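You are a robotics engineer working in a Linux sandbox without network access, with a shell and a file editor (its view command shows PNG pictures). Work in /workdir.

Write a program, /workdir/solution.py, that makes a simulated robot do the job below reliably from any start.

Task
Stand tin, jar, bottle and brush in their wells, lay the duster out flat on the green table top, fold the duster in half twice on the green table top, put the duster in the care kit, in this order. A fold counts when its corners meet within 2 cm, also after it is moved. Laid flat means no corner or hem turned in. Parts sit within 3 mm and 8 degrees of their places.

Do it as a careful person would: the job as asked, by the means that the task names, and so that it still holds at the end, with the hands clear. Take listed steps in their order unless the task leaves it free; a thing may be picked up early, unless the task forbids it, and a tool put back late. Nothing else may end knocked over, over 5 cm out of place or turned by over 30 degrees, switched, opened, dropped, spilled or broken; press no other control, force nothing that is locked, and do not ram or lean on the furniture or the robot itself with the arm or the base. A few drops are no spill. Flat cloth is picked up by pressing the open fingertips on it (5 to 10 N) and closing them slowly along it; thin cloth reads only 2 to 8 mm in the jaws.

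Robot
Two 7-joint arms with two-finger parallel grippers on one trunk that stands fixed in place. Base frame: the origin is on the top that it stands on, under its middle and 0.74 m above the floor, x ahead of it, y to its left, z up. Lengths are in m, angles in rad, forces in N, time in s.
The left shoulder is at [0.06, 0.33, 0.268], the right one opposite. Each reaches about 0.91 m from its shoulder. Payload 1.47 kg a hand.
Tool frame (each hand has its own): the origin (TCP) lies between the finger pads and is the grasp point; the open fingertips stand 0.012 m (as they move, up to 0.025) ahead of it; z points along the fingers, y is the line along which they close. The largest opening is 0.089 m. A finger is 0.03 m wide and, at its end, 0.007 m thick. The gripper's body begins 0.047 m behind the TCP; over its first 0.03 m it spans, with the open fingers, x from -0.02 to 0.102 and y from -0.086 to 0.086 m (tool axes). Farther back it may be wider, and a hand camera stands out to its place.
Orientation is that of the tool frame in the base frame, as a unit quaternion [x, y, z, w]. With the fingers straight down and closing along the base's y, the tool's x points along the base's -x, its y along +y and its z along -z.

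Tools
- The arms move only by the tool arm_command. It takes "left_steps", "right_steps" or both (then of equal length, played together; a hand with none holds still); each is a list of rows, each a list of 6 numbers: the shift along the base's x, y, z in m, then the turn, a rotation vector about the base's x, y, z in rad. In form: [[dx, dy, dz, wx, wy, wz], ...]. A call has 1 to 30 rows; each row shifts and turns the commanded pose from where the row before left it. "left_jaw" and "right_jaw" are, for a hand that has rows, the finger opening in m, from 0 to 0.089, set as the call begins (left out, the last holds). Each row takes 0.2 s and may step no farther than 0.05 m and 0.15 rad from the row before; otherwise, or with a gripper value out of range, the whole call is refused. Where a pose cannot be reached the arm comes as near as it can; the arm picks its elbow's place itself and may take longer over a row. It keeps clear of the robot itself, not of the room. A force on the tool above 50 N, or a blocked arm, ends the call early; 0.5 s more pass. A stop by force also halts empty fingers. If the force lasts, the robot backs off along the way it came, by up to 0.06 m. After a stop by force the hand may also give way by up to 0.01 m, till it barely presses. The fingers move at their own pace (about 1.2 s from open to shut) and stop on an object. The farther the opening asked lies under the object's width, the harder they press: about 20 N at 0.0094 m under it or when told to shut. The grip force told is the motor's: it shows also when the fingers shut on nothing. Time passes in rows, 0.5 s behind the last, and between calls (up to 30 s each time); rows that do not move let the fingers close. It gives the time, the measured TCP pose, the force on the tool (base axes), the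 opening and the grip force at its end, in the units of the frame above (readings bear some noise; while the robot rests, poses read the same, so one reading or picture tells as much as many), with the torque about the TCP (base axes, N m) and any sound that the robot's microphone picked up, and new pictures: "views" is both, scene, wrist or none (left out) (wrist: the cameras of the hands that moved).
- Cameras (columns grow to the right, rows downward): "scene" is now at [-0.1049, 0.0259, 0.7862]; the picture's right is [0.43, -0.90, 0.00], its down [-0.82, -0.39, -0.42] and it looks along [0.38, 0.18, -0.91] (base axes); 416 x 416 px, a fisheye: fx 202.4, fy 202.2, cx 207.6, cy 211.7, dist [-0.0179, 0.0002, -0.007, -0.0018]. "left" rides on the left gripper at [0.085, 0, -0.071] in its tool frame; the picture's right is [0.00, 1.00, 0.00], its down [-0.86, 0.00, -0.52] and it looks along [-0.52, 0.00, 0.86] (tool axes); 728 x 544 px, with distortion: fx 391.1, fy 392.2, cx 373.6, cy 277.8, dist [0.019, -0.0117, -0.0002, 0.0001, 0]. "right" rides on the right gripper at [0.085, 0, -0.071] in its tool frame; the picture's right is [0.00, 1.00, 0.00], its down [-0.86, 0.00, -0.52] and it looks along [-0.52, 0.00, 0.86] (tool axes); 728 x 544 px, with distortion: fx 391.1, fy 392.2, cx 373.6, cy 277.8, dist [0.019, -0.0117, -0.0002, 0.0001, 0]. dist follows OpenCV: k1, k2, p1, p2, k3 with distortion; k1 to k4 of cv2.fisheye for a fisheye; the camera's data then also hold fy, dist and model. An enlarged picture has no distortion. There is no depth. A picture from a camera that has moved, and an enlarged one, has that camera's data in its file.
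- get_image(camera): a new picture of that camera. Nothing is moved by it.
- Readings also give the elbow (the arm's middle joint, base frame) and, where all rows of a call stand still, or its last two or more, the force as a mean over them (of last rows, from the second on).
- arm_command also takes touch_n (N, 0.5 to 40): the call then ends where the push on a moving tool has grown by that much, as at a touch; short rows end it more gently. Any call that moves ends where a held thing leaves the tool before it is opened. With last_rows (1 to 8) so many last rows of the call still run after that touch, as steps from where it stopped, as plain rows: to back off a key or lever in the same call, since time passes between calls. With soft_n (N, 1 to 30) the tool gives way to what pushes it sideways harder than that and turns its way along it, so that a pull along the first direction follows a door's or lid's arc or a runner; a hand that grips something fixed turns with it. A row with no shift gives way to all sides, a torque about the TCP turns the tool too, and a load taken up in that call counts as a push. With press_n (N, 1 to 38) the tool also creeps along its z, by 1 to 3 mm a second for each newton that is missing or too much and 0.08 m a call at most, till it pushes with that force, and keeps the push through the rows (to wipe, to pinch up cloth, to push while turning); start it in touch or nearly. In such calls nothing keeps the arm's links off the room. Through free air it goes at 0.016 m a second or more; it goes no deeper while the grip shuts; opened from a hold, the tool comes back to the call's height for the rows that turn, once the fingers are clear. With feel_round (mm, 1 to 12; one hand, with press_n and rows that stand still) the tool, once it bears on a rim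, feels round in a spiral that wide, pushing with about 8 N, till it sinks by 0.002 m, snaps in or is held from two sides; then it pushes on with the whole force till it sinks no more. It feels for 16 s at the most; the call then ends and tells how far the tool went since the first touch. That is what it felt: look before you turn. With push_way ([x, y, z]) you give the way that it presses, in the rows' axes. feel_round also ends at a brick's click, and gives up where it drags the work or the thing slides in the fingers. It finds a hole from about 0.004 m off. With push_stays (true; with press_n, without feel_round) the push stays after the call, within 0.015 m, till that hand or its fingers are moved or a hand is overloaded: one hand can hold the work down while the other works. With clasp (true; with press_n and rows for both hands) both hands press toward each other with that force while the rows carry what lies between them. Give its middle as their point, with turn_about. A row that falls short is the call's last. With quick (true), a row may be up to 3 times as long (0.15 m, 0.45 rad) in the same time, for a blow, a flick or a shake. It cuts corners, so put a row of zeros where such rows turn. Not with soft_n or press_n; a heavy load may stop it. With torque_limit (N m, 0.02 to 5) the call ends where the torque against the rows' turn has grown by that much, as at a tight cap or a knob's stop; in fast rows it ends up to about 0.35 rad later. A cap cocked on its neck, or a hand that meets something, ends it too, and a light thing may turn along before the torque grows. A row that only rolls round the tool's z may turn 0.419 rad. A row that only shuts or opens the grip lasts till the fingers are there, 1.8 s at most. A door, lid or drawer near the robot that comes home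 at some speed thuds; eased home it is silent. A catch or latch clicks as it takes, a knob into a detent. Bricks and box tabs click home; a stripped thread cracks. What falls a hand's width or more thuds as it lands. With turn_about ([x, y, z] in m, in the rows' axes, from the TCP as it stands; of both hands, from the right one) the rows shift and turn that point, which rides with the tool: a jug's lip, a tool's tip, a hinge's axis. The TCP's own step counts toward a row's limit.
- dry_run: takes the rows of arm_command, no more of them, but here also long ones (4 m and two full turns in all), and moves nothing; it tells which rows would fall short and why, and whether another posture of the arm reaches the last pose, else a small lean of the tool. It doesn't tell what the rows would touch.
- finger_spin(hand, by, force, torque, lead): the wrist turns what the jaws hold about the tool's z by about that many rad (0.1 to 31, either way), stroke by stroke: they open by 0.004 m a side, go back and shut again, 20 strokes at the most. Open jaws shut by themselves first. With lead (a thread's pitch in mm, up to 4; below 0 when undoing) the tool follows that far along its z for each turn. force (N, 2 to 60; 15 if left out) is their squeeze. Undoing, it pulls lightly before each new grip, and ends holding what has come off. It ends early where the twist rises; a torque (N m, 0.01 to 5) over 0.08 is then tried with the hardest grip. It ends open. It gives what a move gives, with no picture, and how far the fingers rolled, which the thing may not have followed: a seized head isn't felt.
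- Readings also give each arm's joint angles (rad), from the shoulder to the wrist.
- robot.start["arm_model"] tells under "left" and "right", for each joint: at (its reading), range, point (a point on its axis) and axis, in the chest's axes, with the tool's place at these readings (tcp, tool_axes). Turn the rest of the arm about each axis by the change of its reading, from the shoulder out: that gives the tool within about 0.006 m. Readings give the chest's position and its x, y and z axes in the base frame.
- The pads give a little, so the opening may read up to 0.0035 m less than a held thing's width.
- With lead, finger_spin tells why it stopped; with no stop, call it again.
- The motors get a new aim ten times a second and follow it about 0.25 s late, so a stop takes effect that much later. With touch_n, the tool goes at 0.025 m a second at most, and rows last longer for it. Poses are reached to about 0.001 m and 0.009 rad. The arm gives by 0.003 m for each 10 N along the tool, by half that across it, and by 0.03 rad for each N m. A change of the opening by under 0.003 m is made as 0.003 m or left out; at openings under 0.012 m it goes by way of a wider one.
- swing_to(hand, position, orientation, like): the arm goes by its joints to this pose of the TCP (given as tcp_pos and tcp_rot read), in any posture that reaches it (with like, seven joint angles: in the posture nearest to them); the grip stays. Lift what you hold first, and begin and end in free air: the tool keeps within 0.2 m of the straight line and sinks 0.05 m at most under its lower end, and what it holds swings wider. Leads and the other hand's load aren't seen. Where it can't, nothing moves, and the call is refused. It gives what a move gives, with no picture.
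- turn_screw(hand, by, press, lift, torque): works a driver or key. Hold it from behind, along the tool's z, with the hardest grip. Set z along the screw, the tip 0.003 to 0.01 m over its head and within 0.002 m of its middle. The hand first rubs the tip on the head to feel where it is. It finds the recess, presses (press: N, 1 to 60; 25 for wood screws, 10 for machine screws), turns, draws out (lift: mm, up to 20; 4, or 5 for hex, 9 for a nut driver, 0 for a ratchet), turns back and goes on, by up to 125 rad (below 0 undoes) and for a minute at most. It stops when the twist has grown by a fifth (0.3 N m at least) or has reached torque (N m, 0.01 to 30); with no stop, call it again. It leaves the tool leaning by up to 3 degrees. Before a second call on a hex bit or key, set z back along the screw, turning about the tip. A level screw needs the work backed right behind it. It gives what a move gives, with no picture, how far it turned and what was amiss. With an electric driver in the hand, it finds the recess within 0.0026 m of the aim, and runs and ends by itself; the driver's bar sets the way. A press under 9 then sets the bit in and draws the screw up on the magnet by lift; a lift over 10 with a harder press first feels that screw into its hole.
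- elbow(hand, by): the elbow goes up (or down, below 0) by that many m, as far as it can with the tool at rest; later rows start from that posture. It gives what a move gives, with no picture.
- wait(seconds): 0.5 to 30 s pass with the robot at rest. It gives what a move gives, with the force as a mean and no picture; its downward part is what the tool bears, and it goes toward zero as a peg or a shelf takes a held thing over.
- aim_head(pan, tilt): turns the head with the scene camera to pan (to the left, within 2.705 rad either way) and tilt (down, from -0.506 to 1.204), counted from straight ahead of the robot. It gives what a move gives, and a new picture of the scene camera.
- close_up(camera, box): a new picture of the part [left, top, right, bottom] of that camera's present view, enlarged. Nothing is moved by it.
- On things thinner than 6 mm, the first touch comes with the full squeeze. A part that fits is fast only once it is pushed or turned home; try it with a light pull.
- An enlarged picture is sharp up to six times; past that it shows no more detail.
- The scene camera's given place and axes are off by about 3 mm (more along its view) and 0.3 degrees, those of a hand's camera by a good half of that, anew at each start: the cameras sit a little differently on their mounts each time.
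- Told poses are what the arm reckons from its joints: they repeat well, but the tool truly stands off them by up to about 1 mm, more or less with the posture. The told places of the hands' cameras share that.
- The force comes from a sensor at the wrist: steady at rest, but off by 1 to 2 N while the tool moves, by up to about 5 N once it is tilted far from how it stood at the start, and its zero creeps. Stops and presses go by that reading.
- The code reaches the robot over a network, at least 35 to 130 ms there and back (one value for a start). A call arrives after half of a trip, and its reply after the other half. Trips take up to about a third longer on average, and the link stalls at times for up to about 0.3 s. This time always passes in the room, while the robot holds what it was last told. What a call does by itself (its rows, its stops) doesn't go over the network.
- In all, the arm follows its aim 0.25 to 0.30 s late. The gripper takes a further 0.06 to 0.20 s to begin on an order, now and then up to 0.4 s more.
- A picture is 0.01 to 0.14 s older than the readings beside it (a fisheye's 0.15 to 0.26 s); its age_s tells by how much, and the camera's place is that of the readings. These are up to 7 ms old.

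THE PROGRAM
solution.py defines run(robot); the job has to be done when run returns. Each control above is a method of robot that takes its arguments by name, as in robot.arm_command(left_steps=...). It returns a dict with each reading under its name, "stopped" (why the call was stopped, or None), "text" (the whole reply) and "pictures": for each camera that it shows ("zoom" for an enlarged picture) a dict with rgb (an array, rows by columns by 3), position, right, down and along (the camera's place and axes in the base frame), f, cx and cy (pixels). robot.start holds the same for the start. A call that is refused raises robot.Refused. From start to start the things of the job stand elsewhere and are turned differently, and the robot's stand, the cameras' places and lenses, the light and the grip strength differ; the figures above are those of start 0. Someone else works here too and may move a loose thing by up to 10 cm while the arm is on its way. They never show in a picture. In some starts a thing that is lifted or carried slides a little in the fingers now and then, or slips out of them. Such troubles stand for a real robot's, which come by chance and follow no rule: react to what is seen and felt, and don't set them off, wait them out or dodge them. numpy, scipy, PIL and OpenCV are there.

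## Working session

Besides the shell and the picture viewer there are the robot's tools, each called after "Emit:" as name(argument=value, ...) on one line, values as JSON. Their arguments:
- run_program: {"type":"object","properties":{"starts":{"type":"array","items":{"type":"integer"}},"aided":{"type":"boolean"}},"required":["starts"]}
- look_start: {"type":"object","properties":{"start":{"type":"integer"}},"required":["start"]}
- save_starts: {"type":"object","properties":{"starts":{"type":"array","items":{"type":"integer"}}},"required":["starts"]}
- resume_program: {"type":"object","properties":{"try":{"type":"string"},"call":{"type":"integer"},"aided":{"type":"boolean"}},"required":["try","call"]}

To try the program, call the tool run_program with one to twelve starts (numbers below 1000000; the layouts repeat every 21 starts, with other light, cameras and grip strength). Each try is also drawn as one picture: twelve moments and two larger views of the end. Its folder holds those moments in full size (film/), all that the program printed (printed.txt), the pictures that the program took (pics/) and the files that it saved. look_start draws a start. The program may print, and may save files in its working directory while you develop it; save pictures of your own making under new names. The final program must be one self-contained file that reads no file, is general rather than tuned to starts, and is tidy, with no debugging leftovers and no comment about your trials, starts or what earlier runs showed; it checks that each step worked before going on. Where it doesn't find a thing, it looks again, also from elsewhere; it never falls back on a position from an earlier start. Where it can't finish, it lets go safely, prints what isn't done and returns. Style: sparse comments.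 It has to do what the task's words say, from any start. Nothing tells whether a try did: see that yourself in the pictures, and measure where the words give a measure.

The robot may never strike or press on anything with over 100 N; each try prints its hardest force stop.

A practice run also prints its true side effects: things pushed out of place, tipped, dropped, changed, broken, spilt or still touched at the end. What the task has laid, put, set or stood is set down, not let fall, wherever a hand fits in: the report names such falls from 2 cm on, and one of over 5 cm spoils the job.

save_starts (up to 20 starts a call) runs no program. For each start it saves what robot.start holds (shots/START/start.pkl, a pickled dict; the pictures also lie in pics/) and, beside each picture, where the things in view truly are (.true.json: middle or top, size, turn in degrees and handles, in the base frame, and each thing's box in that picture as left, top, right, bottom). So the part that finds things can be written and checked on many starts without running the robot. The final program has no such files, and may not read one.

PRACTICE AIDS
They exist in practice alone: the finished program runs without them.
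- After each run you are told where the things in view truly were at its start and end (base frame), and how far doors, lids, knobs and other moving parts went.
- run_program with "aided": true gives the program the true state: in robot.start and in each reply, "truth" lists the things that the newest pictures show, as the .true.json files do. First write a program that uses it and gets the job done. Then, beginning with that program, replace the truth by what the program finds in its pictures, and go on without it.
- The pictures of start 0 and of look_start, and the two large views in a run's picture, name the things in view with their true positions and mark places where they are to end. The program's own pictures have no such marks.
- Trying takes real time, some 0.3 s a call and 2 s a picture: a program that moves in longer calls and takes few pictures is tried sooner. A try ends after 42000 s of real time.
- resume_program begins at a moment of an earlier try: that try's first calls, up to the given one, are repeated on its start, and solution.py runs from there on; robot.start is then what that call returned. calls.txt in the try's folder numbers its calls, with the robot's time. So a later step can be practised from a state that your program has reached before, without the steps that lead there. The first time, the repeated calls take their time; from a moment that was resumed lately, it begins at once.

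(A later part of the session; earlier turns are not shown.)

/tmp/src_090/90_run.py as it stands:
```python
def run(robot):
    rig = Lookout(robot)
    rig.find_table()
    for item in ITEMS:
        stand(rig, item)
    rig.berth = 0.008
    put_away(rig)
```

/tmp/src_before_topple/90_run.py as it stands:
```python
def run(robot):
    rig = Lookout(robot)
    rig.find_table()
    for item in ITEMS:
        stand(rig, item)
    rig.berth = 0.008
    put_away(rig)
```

```bash
cd /workdir && cat src/80_flatten.py src/90_run.py
```

```text
# ---------------------------------------------------------------- laying the duster flat

SIGN = {"left": 1, "right": -1}
SPAN, HANG = 0.214, 0.25


def lane(rig, least=0.12):
    """The middle of the free strip of table beside the kit."""
    edge = placed(KIT_HALF * np.array([[1, 1], [1, -1], [-1, 1], [-1, -1]]), rig.kit)[:, 1].max()
    return max(edge + SIDE / 2 + 0.025, least)


class Grip:
    """A pinch in the midst of the cloth; the ridge that it raises runs along out."""

    force, low, clear, jaw = 9, 0.016, 0.36, 0.06

    def __init__(self, point, yaw):
        self.point, self.yaw, self.out = point, yaw, heading(yaw)

    def approach(self, rig, hand):
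        return [level(rig, hand, at(self.point, z), self.yaw, opening)
                for z, opening in ((0.06, self.jaw), (self.low, self.jaw), (0.035, 0.0))]


class Hold(Grip):
    """A pinch across a corner. Its ridge keeps the tip from drooping, so that it does not land tucked under."""

    force, low, clear, jaw = 8, 0.008, 0.2, 0.046

    def __init__(self, corner, flip):
        depth = np.interp(np.degrees(corner.angle), [50, 90, 140], [0.048, 0.041, 0.03])
        super().__init__(corner.point + depth * corner.inward, angle_of(-corner.inward) + flip * np.pi)
        self.out = -corner.inward


def holds_at(corner):
    return [Hold(corner, flip) for flip in (0, 1)]


class Lay:
    """The way of two hands that hang the cloth from a corner each and draw it onto the table, the same face up.
    Toward the robot it is drawn in over the table's far edge, which turns out what is tucked under."""

    def __init__(self, rig, corners, margin):
        across = corners["left"].point - corners["right"].point
        self.rig, self.width = rig, norm(across)
        self.centre, self.turn = corners["right"].point + across / 2, wrap(np.pi / 2 - angle_of(across))
        self.way = np.sign(sum(corner.inward for corner in corners.values()) @ perp(across))
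        self.hang, self.end = (HANG, rig.table[1] - margin) if self.way > 0 else (rig.table[1] - 0.06, rig.table[1] - 0.265)

    def out(self, hand):
        return unit([self.way, SIGN[hand]])

    def pose(self, hand, hold, share, centre, z, span):
        change = self.turn + wrap(angle_of(self.out(hand)) - angle_of(hold.out) - self.turn)
        point = centre + SIGN[hand] * span / 2 * heading(np.pi / 2 - (1 - share) * self.turn)
        return (leaning if z > 0.05 else level)(self.rig, hand, at(point, z), hold.yaw + share * change)

    def lift(self, hand, hold):
        hang, span = np.array([self.hang, lane(self.rig)]), np.clip(self.width - 0.095, 0.1, 0.2)
        return [self.pose(hand, hold, share, self.centre + (hang - self.centre) * share ** 2, z, span)
                for share, z in ((0.1, 0.17), (0.55, 0.27), (1, 0.3))]

    def draw(self, hand, hold, span, wipe):
        edge = self.rig.table[1]
        path = ((edge + 0.015, 0.29), (edge + 0.015, 0.14), (edge - 0.1, 0.045)) if wipe else ((self.hang, 0.26),)
        return [self.pose(hand, hold, 1, np.array([x, lane(self.rig)]), z, span)
                for x, z in path + ((self.end + 0.012 * self.way, 0.03), (self.end, 0.008))]

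    def errand(self, hand, hold):
        poses = hold.approach(self.rig, hand) + self.lift(hand, hold) + self.draw(hand, hold, SPAN, self.way < 0)
        aside = at(0.024 * self.out(hand) + [0.02 * self.way, 0], 0.0)
        poses += [(poses[-1][0] + aside + z * UP, poses[-1][1]) for z in (0.0, 0.08)]
        return Errand(self.rig, hand, poses, hold.jaw, True)


def lays(rig, pair, margin):
    """The ways to lay the cloth from this pair of corners, the best first."""
    choices = [dict(zip(HANDS, pair[::order])) for order in (1, -1)]
    for lay, corners in sorted(((Lay(rig, corners, margin), corners) for corners in choices), key=lambda c: abs(c[0].turn) + 0.6 * c[0].way):
        if abs(lay.turn) < 2.3:
            options = [[(hold, lay.errand(hand, hold)) for hold in holds_at(corners[hand])] for hand in HANDS]
            for (left, first), (right, second) in itertools.product(*options):
                yield lay, dict(zip(HANDS, (left, right))), [first, second]


def spread(rig, pair, margin):
    """Hang the cloth from two corners and draw it onto the table. False if the hands cannot get at them."""
    for lay, holds, errands in lays(rig, pair, margin):
        if get_ready(rig, errands):
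            break
    else:
        return False
    print('lay', lay.way, lay.way, round(lay.turn, 2), f'{np.degrees(lay.turn):.0f}')
    take_up(rig, errands, Hold.force)
    convey(rig, *stops_of(errands)[3:7])
    span = tighten(rig, norm(holds["left"].point - holds["right"].point) - 0.025, SPAN)
    wipe = lay.way < 0 and all(holding(rig, hand) for hand in HANDS) and any(firm(rig, hand) for hand in HANDS)
    print('span', round(span, 3), wipe, [(rig.opening(h), rig.state[h + '_finger_force']) for h in HANDS])
    convey(rig, *(dict(zip(HANDS, poses)) for poses in zip(*(lay.draw(hand, holds[hand], span, wipe) for hand in HANDS))))
    unpinch(rig, {hand: lay.out(hand) for hand in HANDS}, Hold.jaw + 0.002, 6, np.array([-0.02, 0.0]) if lay.way < 0 else np.zeros(2))
    return True


def draw_out(rig, holds, ways):
    """Hang the cloth from one of these holds and draw it onto the table. False if no hand can get at any."""
    far, near = rig.table[1] - 0.1, rig.table[1] - 0.33
    for way, hand, hold in itertools.product(ways, HANDS[::-1], holds):
        start, end = (near - 0.03, far) if way > 0 else (far, near)
        yaw = hold.yaw + wrap(angle_of([way, 0]) - angle_of(hold.out))
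        poses = hold.approach(rig, hand) + [leaning(rig, hand, at(hold.point, hold.clear), hold.yaw)]
        poses += [leaning(rig, hand, np.array([start, lane(rig), z]), yaw) for z in (0.42, 0.35)]
        poses += [level(rig, hand, np.array([end + t * way, lane(rig), z]), yaw)
                  for t, z in ((0.012, 0.03), (0, 0.008), (0.03, 0.008), (0.03, 0.09))]
        errands = [Errand(rig, hand, poses, hold.jaw)]
        if get_ready(rig, errands):
            take_up(rig, errands, hold.force)
            convey(rig, *stops_of(errands)[3:-2])
            unpinch(rig, {hand: np.array([way, 0.0])}, hold.jaw, 6)
            rig.cloth = np.array([[(far + near) / 2, lane(rig)]])
            return True
    return False


def fetch(rig, outline):
    """Take the cloth wherever the fingers fit, and draw it onto the free part of the table."""
    points = outline.points[outline.depth[outline.mask] > 0.015]
    points = points[points[:, 0] < rig.table[1] - 0.05]
    picks = points[rig.chance.permutation(len(points))[:24]]
    return any(draw_out(rig, [Grip(point, rig.kit[2] + k * np.pi / 2) for k in range(4)], (1, -1)) for point in picks)


def promise(outline, a, b, held):
    """Roughly the log odds that two corners of the outline are neighbouring corners of the cloth:
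    one stands far out, they face each other and little of the rim lies between them."""
    span, between = b.point - a.point, abs(wrap(2 * np.pi * (b.index - a.index) / len(outline.rim)))
    again = all(was_held(corner, held) for corner in (a, b)) and outline.share < 0.9
    return (25 * max(norm(corner.point - outline.centre) for corner in (a, b)) + 0.4 * np.log(a.quality * b.quality) - again
            + 2 * min(a.inward @ unit(span), -b.inward @ unit(span)) - 1.7 * between - 80 * max(norm(span) - SIDE - 0.002, 0))


def was_held(corner, held):
    return any(norm(corner.point - point) < 0.07 for point in held)


def best_pairs(rig, outline, held):
    pairs = [(a, b) for a, b in itertools.combinations(outline.corners, 2) if 0.22 < norm(a.point - b.point) < SIDE + 0.04]
    return sorted(pairs, key=lambda pair: rig.chance.normal(0, 0.12) - promise(outline, *pair, held))[:5]


def home(rig):
    return np.array([rig.edge - 0.165, lane(rig) + 0.01, 0.0])


def square_up(rig, start, goal):
    """Slide the cloth from one (x, y, yaw) to another, turning it clear of the kit."""
    if abs(start[2]) < 0.1 and norm(start[:2] - goal[:2]) < 0.012:
        return True
    turning = [[max(rig.edge - 0.205, 0.378), lane(rig) + 0.04, start[2] * share] for share in (1, 0.5, 0)] * bool(abs(start[2]) > 0.4)
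    stops = [start, *turning, goal]
    if not (slide(rig, *stops) or turning and all(slide(rig, *leg) for leg in (stops[:3], stops[2:]))):
        return False
    rig.cloth = goal[None, :2]
    return True


def wipe_hem(rig, middle, yaw):
    """Slide a hem out over the table's far edge and back, which turns out what is tucked under it."""
    start = home(rig) - [0.03, 0, 0]
    return square_up(rig, np.r_[middle, yaw], home(rig)) and slide(rig, start, start + [0.12, 0, 0], start - [0.01, 0, 0])


def bend_back(rig, outline):
    """A corner that stands up springs back when pressed: pinch it and bend it over the other way."""
    shortfalls = outline.shortfalls()
    corner = outline.frame()[shortfalls.argmax()]
    out = unit(corner - outline.centre)
    hinge = corner - max(shortfalls.max(), 0.0205) * out
    way = ((0, 0.06, 0.044), (0, 0.007, 0.044), (-0.004, 0.02, 0), (-0.03, 0.05, 0), (-0.06, 0.052, 0), (-0.09, 0.035, 0),
           (-0.06, 0.052, 0), (-0.03, 0.05, 0), (0.002, 0.018, 0))
    for hand, yaw in itertools.product(HANDS, angle_of(out) + np.array([1, -1]) * np.pi / 2):
        R = down(yaw, pitch_for(rig, hand, at(hinge, 0.0), yaw))
        errands = [Errand(rig, hand, [tip_pose(at(hinge + t * out, z), R, opening) for t, z, opening in way], 0.044)]
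        if get_ready(rig, errands):
            descend(rig, stops_of(errands)[2])
            for jaw in (0.005, 0.0):
                rig.set_jaws({hand: jaw})
            if holding(rig, hand):
                convey(rig, *stops_of(errands)[3:], step=0.02)
            rig.set_jaws({hand: 0.04})
            rig.shift(hand, 0.06 * UP, step=0.02)
            return True
    return False


def suspect_hem(outline, wiped):
    """The way that a hem faces under which cloth may be tucked, or None. A corner is wiped with the hem that ends there on the right."""
    def fresh(yaw, spread):
        return (np.abs(wrap(yaw - wiped)) > spread).all()

    _, yaws, gaps = outline.gaps()
    hems = [(gap, yaw) for gap, yaw in zip(gaps, yaws) if fresh(yaw, 0.7) and gap > max(0.0008, 0.5 * gaps.max())]
    hems = hems if outline.widths().min() < 0.277 else []
    corners = [(shortfall, angle_of(point - outline.centre)) for shortfall, point in zip(outline.shortfalls(), outline.frame())]
    corners = [(shortfall, way) for shortfall, way in corners if shortfall > 0.0065 and fresh(way, 1.2)]
    if corners and not (hems and max(hems)[0] > 0.002):
        return yaws[np.abs(wrap(yaws - max(corners)[1] - np.pi / 4)).argmin()]
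    return max(hems)[1] if hems else None


def tidy(rig, outline, patience):
    """Turn out the hems and corners of a cloth that lies nearly flat; gives its outline and whether it is flat now."""
    wiped, bends = np.zeros(0), 0
    while outline.share > 0.86 and np.abs(outline.size() - SIDE + 0.006).max() < 0.032:
        yaw = suspect_hem(outline, wiped)
        if yaw is not None:
            if not wipe_hem(rig, outline.gaps()[0], yaw):
                break
            wiped = np.r_[wiped - yaw, 0.0]
        elif outline.shortfalls().max() > 0.0135:
            if bends > 1 or not bend_back(rig, outline):
                break
            bends += 1
        else:
            return outline, outline.share > 0.955 and outline.widths().min() > 0.275 - 0.002 * patience
        outline = measure(rig, 0.46)
    return outline, False


def present(rig, outline, pair, margin, x, yaw):
    """Slide the cloth till these corners are at x, with the rest toward yaw. Gives them as they should lie then, or None if it is of no use."""
    points = np.array([corner.point for corner in pair])
    away = perp(unit(points[0] - points[1]))
    deep = outline.points[outline.depth[outline.mask] > min(0.06, outline.depth.max() - 0.005)]
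    start = np.r_[deep[cdist(deep, [outline.centre]).argmin()], wrap(angle_of(away * (away @ (pair[0].inward + pair[1].inward))) - yaw)]
    goal, pair = at([x, home(rig)[1]] - local(points.mean(0), start), 0.0), copy.deepcopy(pair)
    for corner in pair:
        corner.point, corner.inward = placed(local(corner.point, start), goal), heading(angle_of(corner.inward) - start[2])
    if outline.depth.max() < 0.04 or abs(start[2]) < 0.3 and norm(start[:2] - goal[:2]) < 0.03:
        return None
    if not any(rehearse(rig, errands) for *_, errands in lays(rig, pair, margin)):
        return None
    if not square_up(rig, start, goal):
        raise Retry("no hand can slide the duster")
    return pair


def spread_best(rig, outline, held):
    """Spread the cloth from the best pair of corners that the hands can get at, where it lies or after a slide."""
    margin, near, far = 0.12 if outline.share < 0.6 else 0.085, (rig.edge - 0.3, 0.0), (rig.edge - 0.07, np.pi)
    stations = (near, None, far) if outline.share > 0.75 else (None, far, near)
    for pair, station in itertools.product(best_pairs(rig, outline, held), stations):
        if station is None and spread(rig, pair, margin):
            return True
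        expected = station and present(rig, outline, pair, margin, *station)
        if expected:
            outline = overlook(rig)
            a, b = (min(outline.corners, key=lambda corner: norm(corner.point - wanted.point)) for wanted in expected)
            if not any(spread(rig, pair, margin) for pair in [(a, b)] * (a is not b) + best_pairs(rig, outline, [])):
                raise Retry("the hands cannot get at the duster's corners")
            return True
    return False


def lay_anew(rig, outline, held, one_handed):
    """Hang the cloth from its best corners and lay it down; gives the points where it was let go."""
    if box(KIT_HALF)(local(outline.points, rig.kit)).mean() > 0.3 and fetch(rig, outline):
        return []
    if not one_handed and spread_best(rig, outline, held):
        return [tips(rig, hand)[:2] for hand in HANDS]
    corners = sorted(outline.corners, key=lambda corner: corner.quality ** 2 * norm(corner.point - outline.centre)
                     * rig.chance.uniform(0.8, 1.0) * (0.2 if was_held(corner, held) else 1.0), reverse=True)
    if not any(draw_out(rig, holds_at(corner), (1, -1) if corner.inward[0] < 0 else (-1, 1)) for corner in corners):
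        fetch(rig, outline)
    return [min((tips(rig, hand) for hand in HANDS), key=lambda tip: tip[2])[:2]]


def flatten(rig, anew=False):
    """Gives the outline of the duster, laid flat; with anew it is laid afresh, however it lies."""
    best, stalls, held, near_misses = 0.0, 0, [], 0
    for _ in range(50):
        try:
            outline = overlook(rig)
            if not anew and outline.share > 0.86:
                outline, flat = tidy(rig, outline, min(near_misses, 4))
                if flat:
                    return outline
                near_misses, held = near_misses + (outline.share > 0.96), []
            best, stalls = (outline.share, 0) if outline.share > best + 0.05 else (best, stalls + 1)
            anew, held = False, lay_anew(rig, outline, held, outline.share < 0.27 or stalls > (3 if outline.share < 0.6 else 6))
            best *= len(held) == 2
        except Retry as trouble:
            print(trouble)
            release(rig)
    raise GiveUp("the duster is not laid flat")


def check_wells(rig):
    """See that every item still stands in its well, and stand again any that does not."""
    doubtful, spot = ITEMS, placed(INSERT / 2, rig.kit)
    for turn in (0.0, 1.2, -1.2):
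        if doubtful:
            view = rig.outlook("right", at(spot, 0.19), down(rig.arms["right"].bearing(spot) + turn))
            doubtful = [item for item in doubtful if not seated(rig, item, view)]
    for item in doubtful:
        stand(rig, item)


def run(robot):
    rig = Lookout(robot)
    steps = {"finding the table": rig.find_table}
    steps |= {f"the {item.name} in its well": functools.partial(stand, rig, item) for item in ITEMS}
    steps |= {"checking the wells": functools.partial(check_wells, rig),
              "the duster laid flat, folded twice and put in the kit": functools.partial(put_away, rig),
              "the last check of the wells": functools.partial(check_wells, rig)}
    try:
        for name in list(steps):
            steps[name]()
            del steps[name]
    except (GiveUp, Retry) as trouble:
        print(f"Stopped: {trouble}. Not done: {'; '.join(steps)}.")
    for clear in [functools.partial(release, rig)] + [functools.partial(rig.park, hand) for hand in HANDS]:
        with contextlib.suppress(Retry):
            clear()
```

```bash
cd /workdir && cat src/70_hands.py src/65_outline.py
```

```text
# ---------------------------------------------------------------- handling cloth

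def tip_pose(point, R, opening=0.0):
    """The tool pose with the fingertips over a point and their lowest corner at its height."""
    return point + 0.015 * abs(R[2, 0]) * UP - tip_length(opening) * R[:, 2], R


class Errand:
    """One hand's poses for a move on the cloth: over it, just above it, and on with shut fingers.
    The entry is the way that the open fingers take from just above it."""

    def __init__(self, rig, hand, poses, jaw, paired=False, entry=None):
        aside = [0, -0.12 * (paired and hand == "right"), 0]
        self.rig, self.hand, self.jaw = rig, hand, jaw
        self.poses = [(at(poses[0][0] + aside, 0.17), poses[0][1])] + poses
        self.entry = self.poses[:2] + (entry or poses[1:2])

    def suits(self, q):
        """Whether the arm can play the errand from this posture."""
        rig, hand = self.rig, self.hand
        postures = rig.trace(hand, q, line(*self.entry), self.jaw, NOBODY) and rig.trace(hand, q, line(*self.poses), 0.01, NOBODY)
        if not postures or hand == "right":
            return bool(postures)
        # Near the upright, or with the forearm folded onto the shoulder, the left arm swings its elbow out to the wall.
        _, shoulder, twist, elbow = np.array(postures).T[:4]
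        shoulder = np.abs(shoulder) + 5 * rig.leeway
        bend = np.minimum(2.84 + 0.4 * np.clip(shoulder - 0.3, 0, 0.3) + 5 * rig.leeway, 2.755 + 0.7 * np.maximum(1.45 - twist, 0))
        return bool((shoulder > 0.25).all() and (elbow < bend).all())

    def postures(self):
        found = self.rig.postures(self.hand, *self.poses[0], self.jaw, NOBODY)
        return list(itertools.islice(filter(self.suits, found), 3))


def stops_of(errands):
    return [dict(zip((errand.hand for errand in errands), poses)) for poses in zip(*(errand.poses for errand in errands))]


def agree(rig, errands, postures):
    stops, jaw = stops_of(errands), max(errand.jaw for errand in errands)
    return all(rig.trace_both(together(*part), postures, opening, strict=True)
               for part, opening in ((stops[:3], jaw), (stops, 0.01)))


def rehearse(rig, errands):
    """Postures from which the hands can play their errands together, or None."""
    if not all(errand.postures for errand in errands):
        return None
    if len(errands) == 1:
        rig.park(other(errands[0].hand))
    choices = itertools.product(*([(errand.hand, q) for q in errand.postures] for errand in errands))
    return next((choice for choice in map(dict, choices) if agree(rig, errands, choice)), None)


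def get_ready(rig, errands):
    """Bring the empty hands over the cloth, in postures that suit their errands."""
    postures = rehearse(rig, errands)
    if postures is None:
        return False
    if len(errands) == 2:
        rig.park("right")
    for errand, leeway in zip(errands, (0.0, 0.004)):
        def suits(q):
            return errand.suits(q) and rig.eased(leeway, agree, rig, errands, postures | {errand.hand: q})

        if not rig.travel(errand.hand, *errand.poses[0], errand.jaw, suits):
            return False
        postures[errand.hand] = rig.joints(errand.hand)
    play(rig, stops_of(errands)[1], jaws={errand.hand: errand.jaw for errand in errands})
    return True


def make_room(rig, paths):
    """Whether the arms can follow these paths, if need be with an elbow raised or lowered."""
    if rig.trace_both(paths, give=0.01):
        return True
    for change, hand in itertools.product((0.12, -0.12, 0.25, -0.25), paths):
        arm, q = rig.arms[hand], rig.joints(hand)
        moved = arm.converge(q, *arm.fk(q)[:2], arm.swivel(q) + change, 20) if abs(arm.swivel(q)) > 0.25 else None
        if moved is not None and rig.room(hand, moved, rig.opening(hand)) > -0.005 and rig.trace_both(paths, {hand: moved}, give=0.005):
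            rig.set_elbow(hand, moved)
            break
    return rig.trace_both(paths, give=0.01) is not None


def play(rig, *stops, step=0.04, jaws=None, **options):
    paths = together({hand: rig.aims[hand] for hand in stops[0]}, *stops, step=step)
    if not make_room(rig, paths):
        raise Retry("the arms cannot make that move")
    reply = rig.glide(paths, jaws, **options)
    if not reply["stopped"] and any(norm(rig.pose(hand)[0] - path[-1][0]) > 0.02 for hand, path in paths.items()):
        raise Retry("an arm fell short")
    return reply


def convey(rig, *stops, step=0.03):
    """Play these stops; where one hand loses the cloth, the other takes it on."""
    for _ in range(3):
        if not play(rig, *stops, step=step)["stopped"]:
            return
        if not any(holding(rig, hand) for hand in stops[0]):
            break
        nearest = np.argmin([sum(norm(p - rig.aims[hand][0]) for hand, (p, _) in stop.items()) for stop in stops])
        stops = stops[min(nearest + 1, len(stops) - 1):]
    raise Retry("the duster slipped from the fingers")


def press(rig, hands, force, **options):
    """Lower the fingers from just above the cloth till they press on it."""
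    for _ in range(8):
        before = [rig.pose(hand)[0][2] for hand in hands]
        rig.call("arm_command", **{hand + "_steps": [STILL] * 5 for hand in hands}, press_n=force, push_way=[0, 0, -1], **options)
        if all(z - rig.pose(hand)[0][2] < 0.001 for hand, z in zip(hands, before)):
            return


def descend(rig, stop):
    paths = together({hand: rig.aims[hand] for hand in stop}, stop, step=0.01)
    rig.glide(paths, touch_n=6)
    if max(tips(rig, hand)[2] for hand in stop) > 0.024:
        raise Retry("the fingers do not get down to the duster")


def weak_gaps(rig, hands):
    """For the hands that squeeze weakly, the opening to shut from once more."""
    return {hand: max(0.005, rig.opening(hand) + 0.0035) for hand in hands if rig.state[hand + "_finger_force"] < 12}


def squeeze(rig, gaps, rows=1, **options):
    """Shut by way of these openings: only a last close from a narrow gap brings the full squeeze."""
    for _ in range(3):
        if gaps:
            rig.set_jaws(gaps, rows, **options)
            rig.set_jaws({hand: 0.0 for hand in gaps}, max(rows - 1, 1), **options)
            gaps = weak_gaps(rig, gaps)


def pinch(rig, hands, force):
    """Gather cloth between the pressing fingers."""
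    press(rig, hands, force)
    squeeze(rig, {hand: 0.005 for hand in hands}, 5, press_n=force, push_way=[0, 0, -1])


def take_up(rig, errands, force, tries=3):
    """Go down and pinch; fingers that come up empty try again from a wider gap."""
    for attempt in range(tries):
        stop, jaws = stops_of(errands)[2], {errand.hand: min(errand.jaw + 0.012 * attempt, 0.089) for errand in errands}
        if attempt:
            rig.glide({hand: [(p + 0.008 * UP, R)] for hand, (p, R) in stop.items()})
            rig.set_jaws(jaws)
        descend(rig, stop)
        pinch(rig, list(stop), force + 1.5 * attempt)
        jammed = [hand for hand in stop if rig.opening(hand) > 0.006]
        if jammed:
            rig.glide({hand: [(rig.aims[hand][0] + z * UP, rig.aims[hand][1]) for z in (0.006, 0.012, 0.012, 0.004)] for hand in jammed})
            weak = [hand for hand in jammed if holding(rig, hand) and rig.state[hand + "_finger_force"] < 12]
            if weak:
                pinch(rig, weak, 3)
        errands = [errand for errand in errands if not holding(rig, errand.hand)]
        if not errands:
            return
    raise Retry("the duster is not between the fingers")


def unpinch(rig, ways, width, force, pull=None):
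    """Undo a pinch: press, and part the fingers while each hand follows its way by half of that. A pull takes up slack."""
    press(rig, list(ways), force)
    for jaw in np.linspace(0, width, 1 + round(width / 0.012))[1:]:
        rows = {hand + "_steps": [STILL, [*(jaw - rig.opening(hand)) / 2 * way, 0, 0, 0, 0], STILL] for hand, way in ways.items()}
        rig.call("arm_command", **rows, **{hand + "_jaw": float(jaw) for hand in ways}, press_n=force, push_way=[0, 0, -1])
    if pull is not None:
        rows = {hand + "_steps": [[*(pull + 0.008 * way) / 5, 0, 0, 0, 0]] * 5 for hand, way in ways.items()}
        rig.call("arm_command", **rows, press_n=4, push_way=[0, 0, -1])
    rig.glide({hand: line(rig.aims[hand], (rig.aims[hand][0] + 0.085 * UP, rig.aims[hand][1]), least=6) for hand in ways})


def slide(rig, *stops, force=5):
    """Press open fingers on the cloth and push it over the table by way of these (x, y, yaw). False if no hand can."""
    for hand, quarter in itertools.product(HANDS, (0, 2, 1, 3)):
        places = np.array(stops) + [0, 0, quarter * np.pi / 2]
        pitch = np.mean([pitch_for(rig, hand, at(place, 0.0), place[2]) for place in places])
        heights = [(places[0], 0.06)] + [(place, 0.016) for place in places] + [(places[-1], 0.07)]
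        poses = [tip_pose(at(place, z), down(place[2], pitch), 0.08) for place, z in heights]
        if get_ready(rig, [Errand(rig, hand, poses, 0.08)]):
            descend(rig, {hand: poses[1]})
            press(rig, [hand], force)
            for p, R in poses[2:-1]:
                path = line(rig.aims[hand], (at(p, rig.aims[hand][0][2]), R), step=0.012, turn=0.07, least=3)
                rig.glide({hand: path}, press_n=force, push_way=[0, 0, -1])
            rig.shift(hand, 0.06 * UP, step=0.015)
            return True
    return False


def tilt_for(rig, hand, point):
    """How far the fingers should lean away from the shoulder, for the arm to reach this point and leave the other room."""
    tilt = np.interp(rig.arms[hand].reach(point) + 0.3 * max(point[2] - 0.12, 0), [0.17, 0.36, 0.58, 0.85], [-0.65, 0, 0, 0.6])
    return max(tilt, np.interp(point[1] - point[0], [-0.26, -0.19], [0, 0.24])) if hand == "right" and point[1] > 0 else tilt


def pitch_for(rig, hand, point, yaw):
    """As much of that lean as keeps both fingertips at one height."""
    along = np.cos(yaw - rig.arms[hand].bearing(point))
    return np.clip(tilt_for(rig, hand, point) * along / (0.85 * along ** 2 + 0.15), -0.55, 0.55)


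def level(rig, hand, point, yaw, opening=0.0):
    return tip_pose(point, down(yaw, pitch_for(rig, hand, point, yaw)), opening)


def leaning(rig, hand, point, yaw):
    axis = -perp(heading(rig.arms[hand].bearing(point)))
    return tip_pose(point, turned(at(tilt_for(rig, hand, point) * axis, 0.0)) @ down(yaw))


def tips(rig, hand):
    p, R = rig.aims[hand]
    return p + tip_length(0.0) * R[:, 2]


def tighten(rig, safe, most):
    """Draw the hands apart to a span that the cloth surely has, then on till it pulls; gives the span."""
    way = unit(at(tips(rig, "left") - tips(rig, "right"), 0.0))

    def span():
        return norm(tips(rig, "left") - tips(rig, "right"))

    def pull_at(goal):
        stop = {hand: (rig.aims[hand][0] + sign * (goal - span()) / 2 * way, rig.aims[hand][1]) for hand, sign in zip(HANDS, (1, -1))}
        play(rig, stop)
        return (rig.force("right") - rig.force("left")) @ way / 2

    if safe < most - 0.01:
        slack = pull_at(safe - 0.01)
        for goal in np.arange(safe, most, 0.007):
            if pull_at(goal) > slack + 0.9:
                return goal - 0.008
    return most


def holding(rig, hand):
    return 0.0004 < rig.opening(hand) < 0.02


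def firm(rig, hand):
    """Whether the fingers squeeze a whole ridge."""
    return 0.0012 < rig.opening(hand) < 0.006 and rig.state[hand + "_finger_force"] > 12


def release(rig):
    """Lower what the fingers may hold, open them and lift them clear."""
    def go(hand, by):
        path = line(rig.aims[hand], (rig.aims[hand][0] + by, rig.aims[hand][1]), step=0.02)
        while path and not rig.trace(hand, rig.joints(hand), path, 0.01):
            path.pop()
        with contextlib.suppress(Retry):
            if path:
                rig.glide({hand: path})

    shut = [hand for hand in HANDS if rig.opening(hand) < 0.025]
    for hand in (hand for hand in shut if holding(rig, hand)):
        go(hand, np.minimum([rig.table[1] - 0.1, 1, 1] - tips(rig, hand), 0) * (tips(rig, hand)[2] > 0.06))
    for hand in shut:
        height, slant = tips(rig, hand)[2], abs(rig.aims[hand][1][2, 1])
        if height > 0.06 and holding(rig, hand) or slant > 0.1 and height < 0.03:
            go(hand, (0.04 - height) * UP)
    if shut:
        rig.set_jaws({hand: 0.04 for hand in shut})
    for hand in HANDS:
        if tips(rig, hand)[2] < 0.09:
            go(hand, (0.1 - tips(rig, hand)[2]) * UP)
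        with contextlib.suppress(Retry):
            rig.get_clear(hand)


# ---------------------------------------------------------------- the duster's outline

SIDE, CELL = 0.289, 0.0015


class Corner:
    """A convex bend of the outline. Its quality tells how much it looks like one of the cloth's own corners."""

    def __init__(self, rim, index):
        def legs(near, far):
            steps = np.arange(int(near / CELL), int(far / CELL))
            return [rim[(index + sign * steps) % len(rim)] for sign in (1, -1)]

        self.index, self.point = index, rim[index]
        near, far = ([unit(leg.mean(0) - self.point) for leg in legs(*span)] for span in ((0.008, 0.02), (0.03, 0.055)))
        self.angle, tip = (np.arccos(np.clip(a @ b, -1, 1)) for a, b in (far, near))
        self.inward = unit(perp(far[0] - far[1]))
        bent = max(abs(cross2(a, b)) for a, b in zip(near, far))
        square = np.interp(np.degrees(self.angle), [25, 60, 80, 98, 125, 160], [0.55, 0.6, 1.0, 1.0, 0.35, 0.1])
        self.quality = square * np.interp(tip - self.angle, [0.15, 0.7], [1.0, 0.7]) * np.interp(bent, [0.15, 0.5], [1.0, 0.8])


class Outline:
    def __init__(self, grid, mask):
        self.grid, self.mask, self.points = grid, mask, grid[mask]
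        self.area, self.centre = mask.sum() * CELL ** 2, grid[mask].mean(0)
        self.share, self.depth = self.area / SIDE ** 2, ndimage.distance_transform_edt(mask) * CELL
        rim = max(cv2.findContours(mask.astype(np.uint8), cv2.RETR_EXTERNAL, cv2.CHAIN_APPROX_NONE)[0], key=len)[:, 0]
        rim = ndimage.gaussian_filter1d(grid[rim[:, 1], rim[:, 0]], 0.8, axis=0, mode="wrap")
        rim = rim if cross2(rim, np.roll(rim, -1, 0)).sum() > 0 else rim[::-1]
        run = np.r_[0, np.linalg.norm(np.diff(rim, axis=0), axis=1).cumsum()]
        self.rim = rim = np.stack([np.interp(np.arange(0, run[-1], CELL), run, v) for v in rim.T], -1)
        bend = sum(np.arctan2(cross2(a, b), (a * b).sum(1))
                   for a, b in ((rim - np.roll(rim, k, 0), np.roll(rim, -k, 0) - rim) for k in (6, 20))) / 2
        peaks = np.flatnonzero((bend == ndimage.maximum_filter1d(bend, 41, mode="wrap")) & (bend > 0.4))
        self.corners = [Corner(rim, index) for index in peaks]

    def inside(self, points):
        """How deep in the outline the points lie."""
        where = (np.asarray(points) - self.grid[0, 0]) / CELL
        return ndimage.map_coordinates(self.depth, np.moveaxis(np.atleast_2d(where), -1, 0), order=1)

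    def chord(self, a, b):
        """The ends of the outline's chord on the line through two points."""
        points = a + np.arange(-0.2, 0.5, 0.001)[:, None] * unit(b - a)
        inside = self.inside(points) > CELL / 2
        return points[inside][[0, -1]] if inside.any() else np.array([a, a])

    def quad(self):
        """The four points of the rim that reach farthest toward the corners of its box, counterclockwise."""
        yaw = np.radians(cv2.minAreaRect(self.rim.astype(np.float32))[2])
        return np.array([self.rim[(self.rim @ heading(yaw + (k + 0.5) * np.pi / 2)).argmax()] for k in range(4)])

    def size(self):
        """The sides of its box, the shorter first."""
        return np.sort(cv2.minAreaRect(self.rim.astype(np.float32))[1])

    def frame(self):
        """The points where the hems, drawn on straight, would meet."""
        quad, found = self.quad(), []
        for k, point in enumerate(quad):
            normals, offsets = [], []
            for step in (1, -1):
                along, way = unit(quad[(k + step) % 4] - point), self.rim - point
                hem = self.rim[(np.abs(way @ along - 0.075) < 0.045) & (np.abs(way @ perp(along)) < 0.03)]
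                normals.append(np.linalg.svd(hem - hem.mean(0), full_matrices=False)[2][1] if len(hem) > 20 else perp(along))
                offsets.append(normals[-1] @ (hem.mean(0) if len(hem) > 20 else point))
            found.append(np.linalg.lstsq(normals, offsets, rcond=None)[0])
        return np.array(found)

    def shortfalls(self):
        """How far the rim stays behind each of those points."""
        frame = self.frame()
        outs = unit(frame - self.centre)
        return (frame * outs).sum(1) - (self.rim @ outs.T).max(0)

    def gaps(self):
        """The middle of a square of the cloth's size round it, the ways that its sides face and the bare area along each."""
        middle, _, degrees = cv2.minAreaRect(self.rim.astype(np.float32))
        yaws, points = wrap(np.radians(degrees) + np.arange(4) * np.pi / 2), plan_grid([SIDE / 2 - 0.024, 0], [0.022, SIDE / 2 - 0.002], CELL)
        bare = [(self.inside(placed(points, np.r_[middle, yaw]).reshape(-1, 2)) < CELL / 2).sum() * CELL ** 2 for yaw in yaws]
        return np.array(middle), yaws, np.array(bare)

    def widths(self):
        """From hem to hem, at several places along each pair of hems."""
        a, b, c, d = self.frame()
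        return np.array([[norm(np.diff(self.chord(p + t * (q - p), s + t * (r - s)), axis=0)) for t in np.linspace(0.1, 0.9, 8)]
                         for p, q, r, s in ((a, b, c, d), (b, c, d, a))])


def cloth_in(view, points, kit):
    """How far the points show cloth, with the pale sheen on its folds, and how far they are in sight."""
    (orange, seen), warm = view.sample("orange", points), view.sample("warm", points)[0]
    beside, between = ndimage.binary_dilation(orange > 0.5, iterations=3), ndimage.binary_closing(orange > 0.5, iterations=4)
    return np.where(np.where(box(KIT_HALF)(local(points, kit)), between, beside), warm, orange), seen


def outline_in(views, grid, kit):
    """The cloth's outline from these views, or None, and the points of it that border on what is not in sight."""
    hits, seen = np.zeros((2,) + grid.shape[:2], np.float32)
    for view in views:
        more, shown = cloth_in(view, at(grid, 0.003 + TRAY_FLOOR * box(KIT_HALF)(local(grid, kit))), kit)
        hits, seen = np.where((shown > 0.99) & (seen <= 0.99), more, hits), np.maximum(seen, shown)
    labels, count = ndimage.label(ndimage.binary_opening(hits > 0.5, iterations=1))
    if not count:
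        return None, []
    mask = ndimage.binary_fill_holes(labels == 1 + np.bincount(labels.ravel())[1:].argmax())
    if mask.sum() * CELL ** 2 < 0.002:
        return None, []
    return Outline(grid, mask), grid[ndimage.binary_dilation(mask, iterations=3) & ~mask & (seen < 0.99)]


def view_from_above(rig, spot, height):
    """A picture with the spot in the gap between the fingers."""
    for hand, yaw in itertools.product(HANDS, (0.0, -0.4, 0.4, -0.8)):
        R = down(yaw, 0.42)
        p = at(spot, height) - R @ LENS
        if rig.park(other(hand)) and rig.travel(hand, p, R, 0.089):
            return rig.look(hand)
    return rig.outlook("left", *PARKED["left"])


def overlook(rig, height=0.46):
    """The duster's whole outline as it lies now."""
    x0, x1, y0, y1 = rig.table + [0, 0.08, 0, 0]
    y0 = min(y0, rig.kit[1] - 0.2)
    grid = plan_grid([(x0 + x1) / 2, (y0 + y1) / 2], [(x1 - x0) / 2, (y1 - y0) / 2], CELL)
    spot = rig.cloth.mean(0) if len(rig.cloth) else np.array([0.35, 0.15])
    views, outline = [], None
    for elsewhere in ([0.35, 0.15], [0.35, -0.15], [0.25, 0.25], [0.45, 0.0]):
        views.append(view_from_above(rig, np.clip(spot, [0.3, -0.32], [0.5, 0.25]), height))
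        rig.extend_table(views[-1])
        rig.find_edge(views[-1])
        rig.fit_kit(views[-1])
        outline, cut = outline_in(views, grid, rig.kit)
        if outline and len(cut) < 20:
            break
        spot, height = (np.array(elsewhere), 0.46) if outline is None else ((cut.mean(0) + outline.centre) / 2, height)
    if outline is None or len(cut) > 150:
        raise Retry("the duster is not in sight")
    rig.cloth = outline.points[::40]
    return outline


def measure(rig, height):
    """The outline as seen from straight above its middle."""
    before, outline = rig.cloth.mean(0) if len(rig.cloth) else np.zeros(2), overlook(rig, height)
    return outline if norm(outline.centre - before) < 0.025 else overlook(rig, height)


def check_unmoved(rig, hand, outline):
    """From a waiting hand's camera, see that no bare table shows inside the outline."""
    covered = outline.points[outline.depth[outline.mask] > 0.007]
    if (rig.look(hand).sample("table", at(covered, 0.0))[0] > 0.5).sum() * CELL ** 2 > 0.0003:
        raise Retry("the duster has moved")
```

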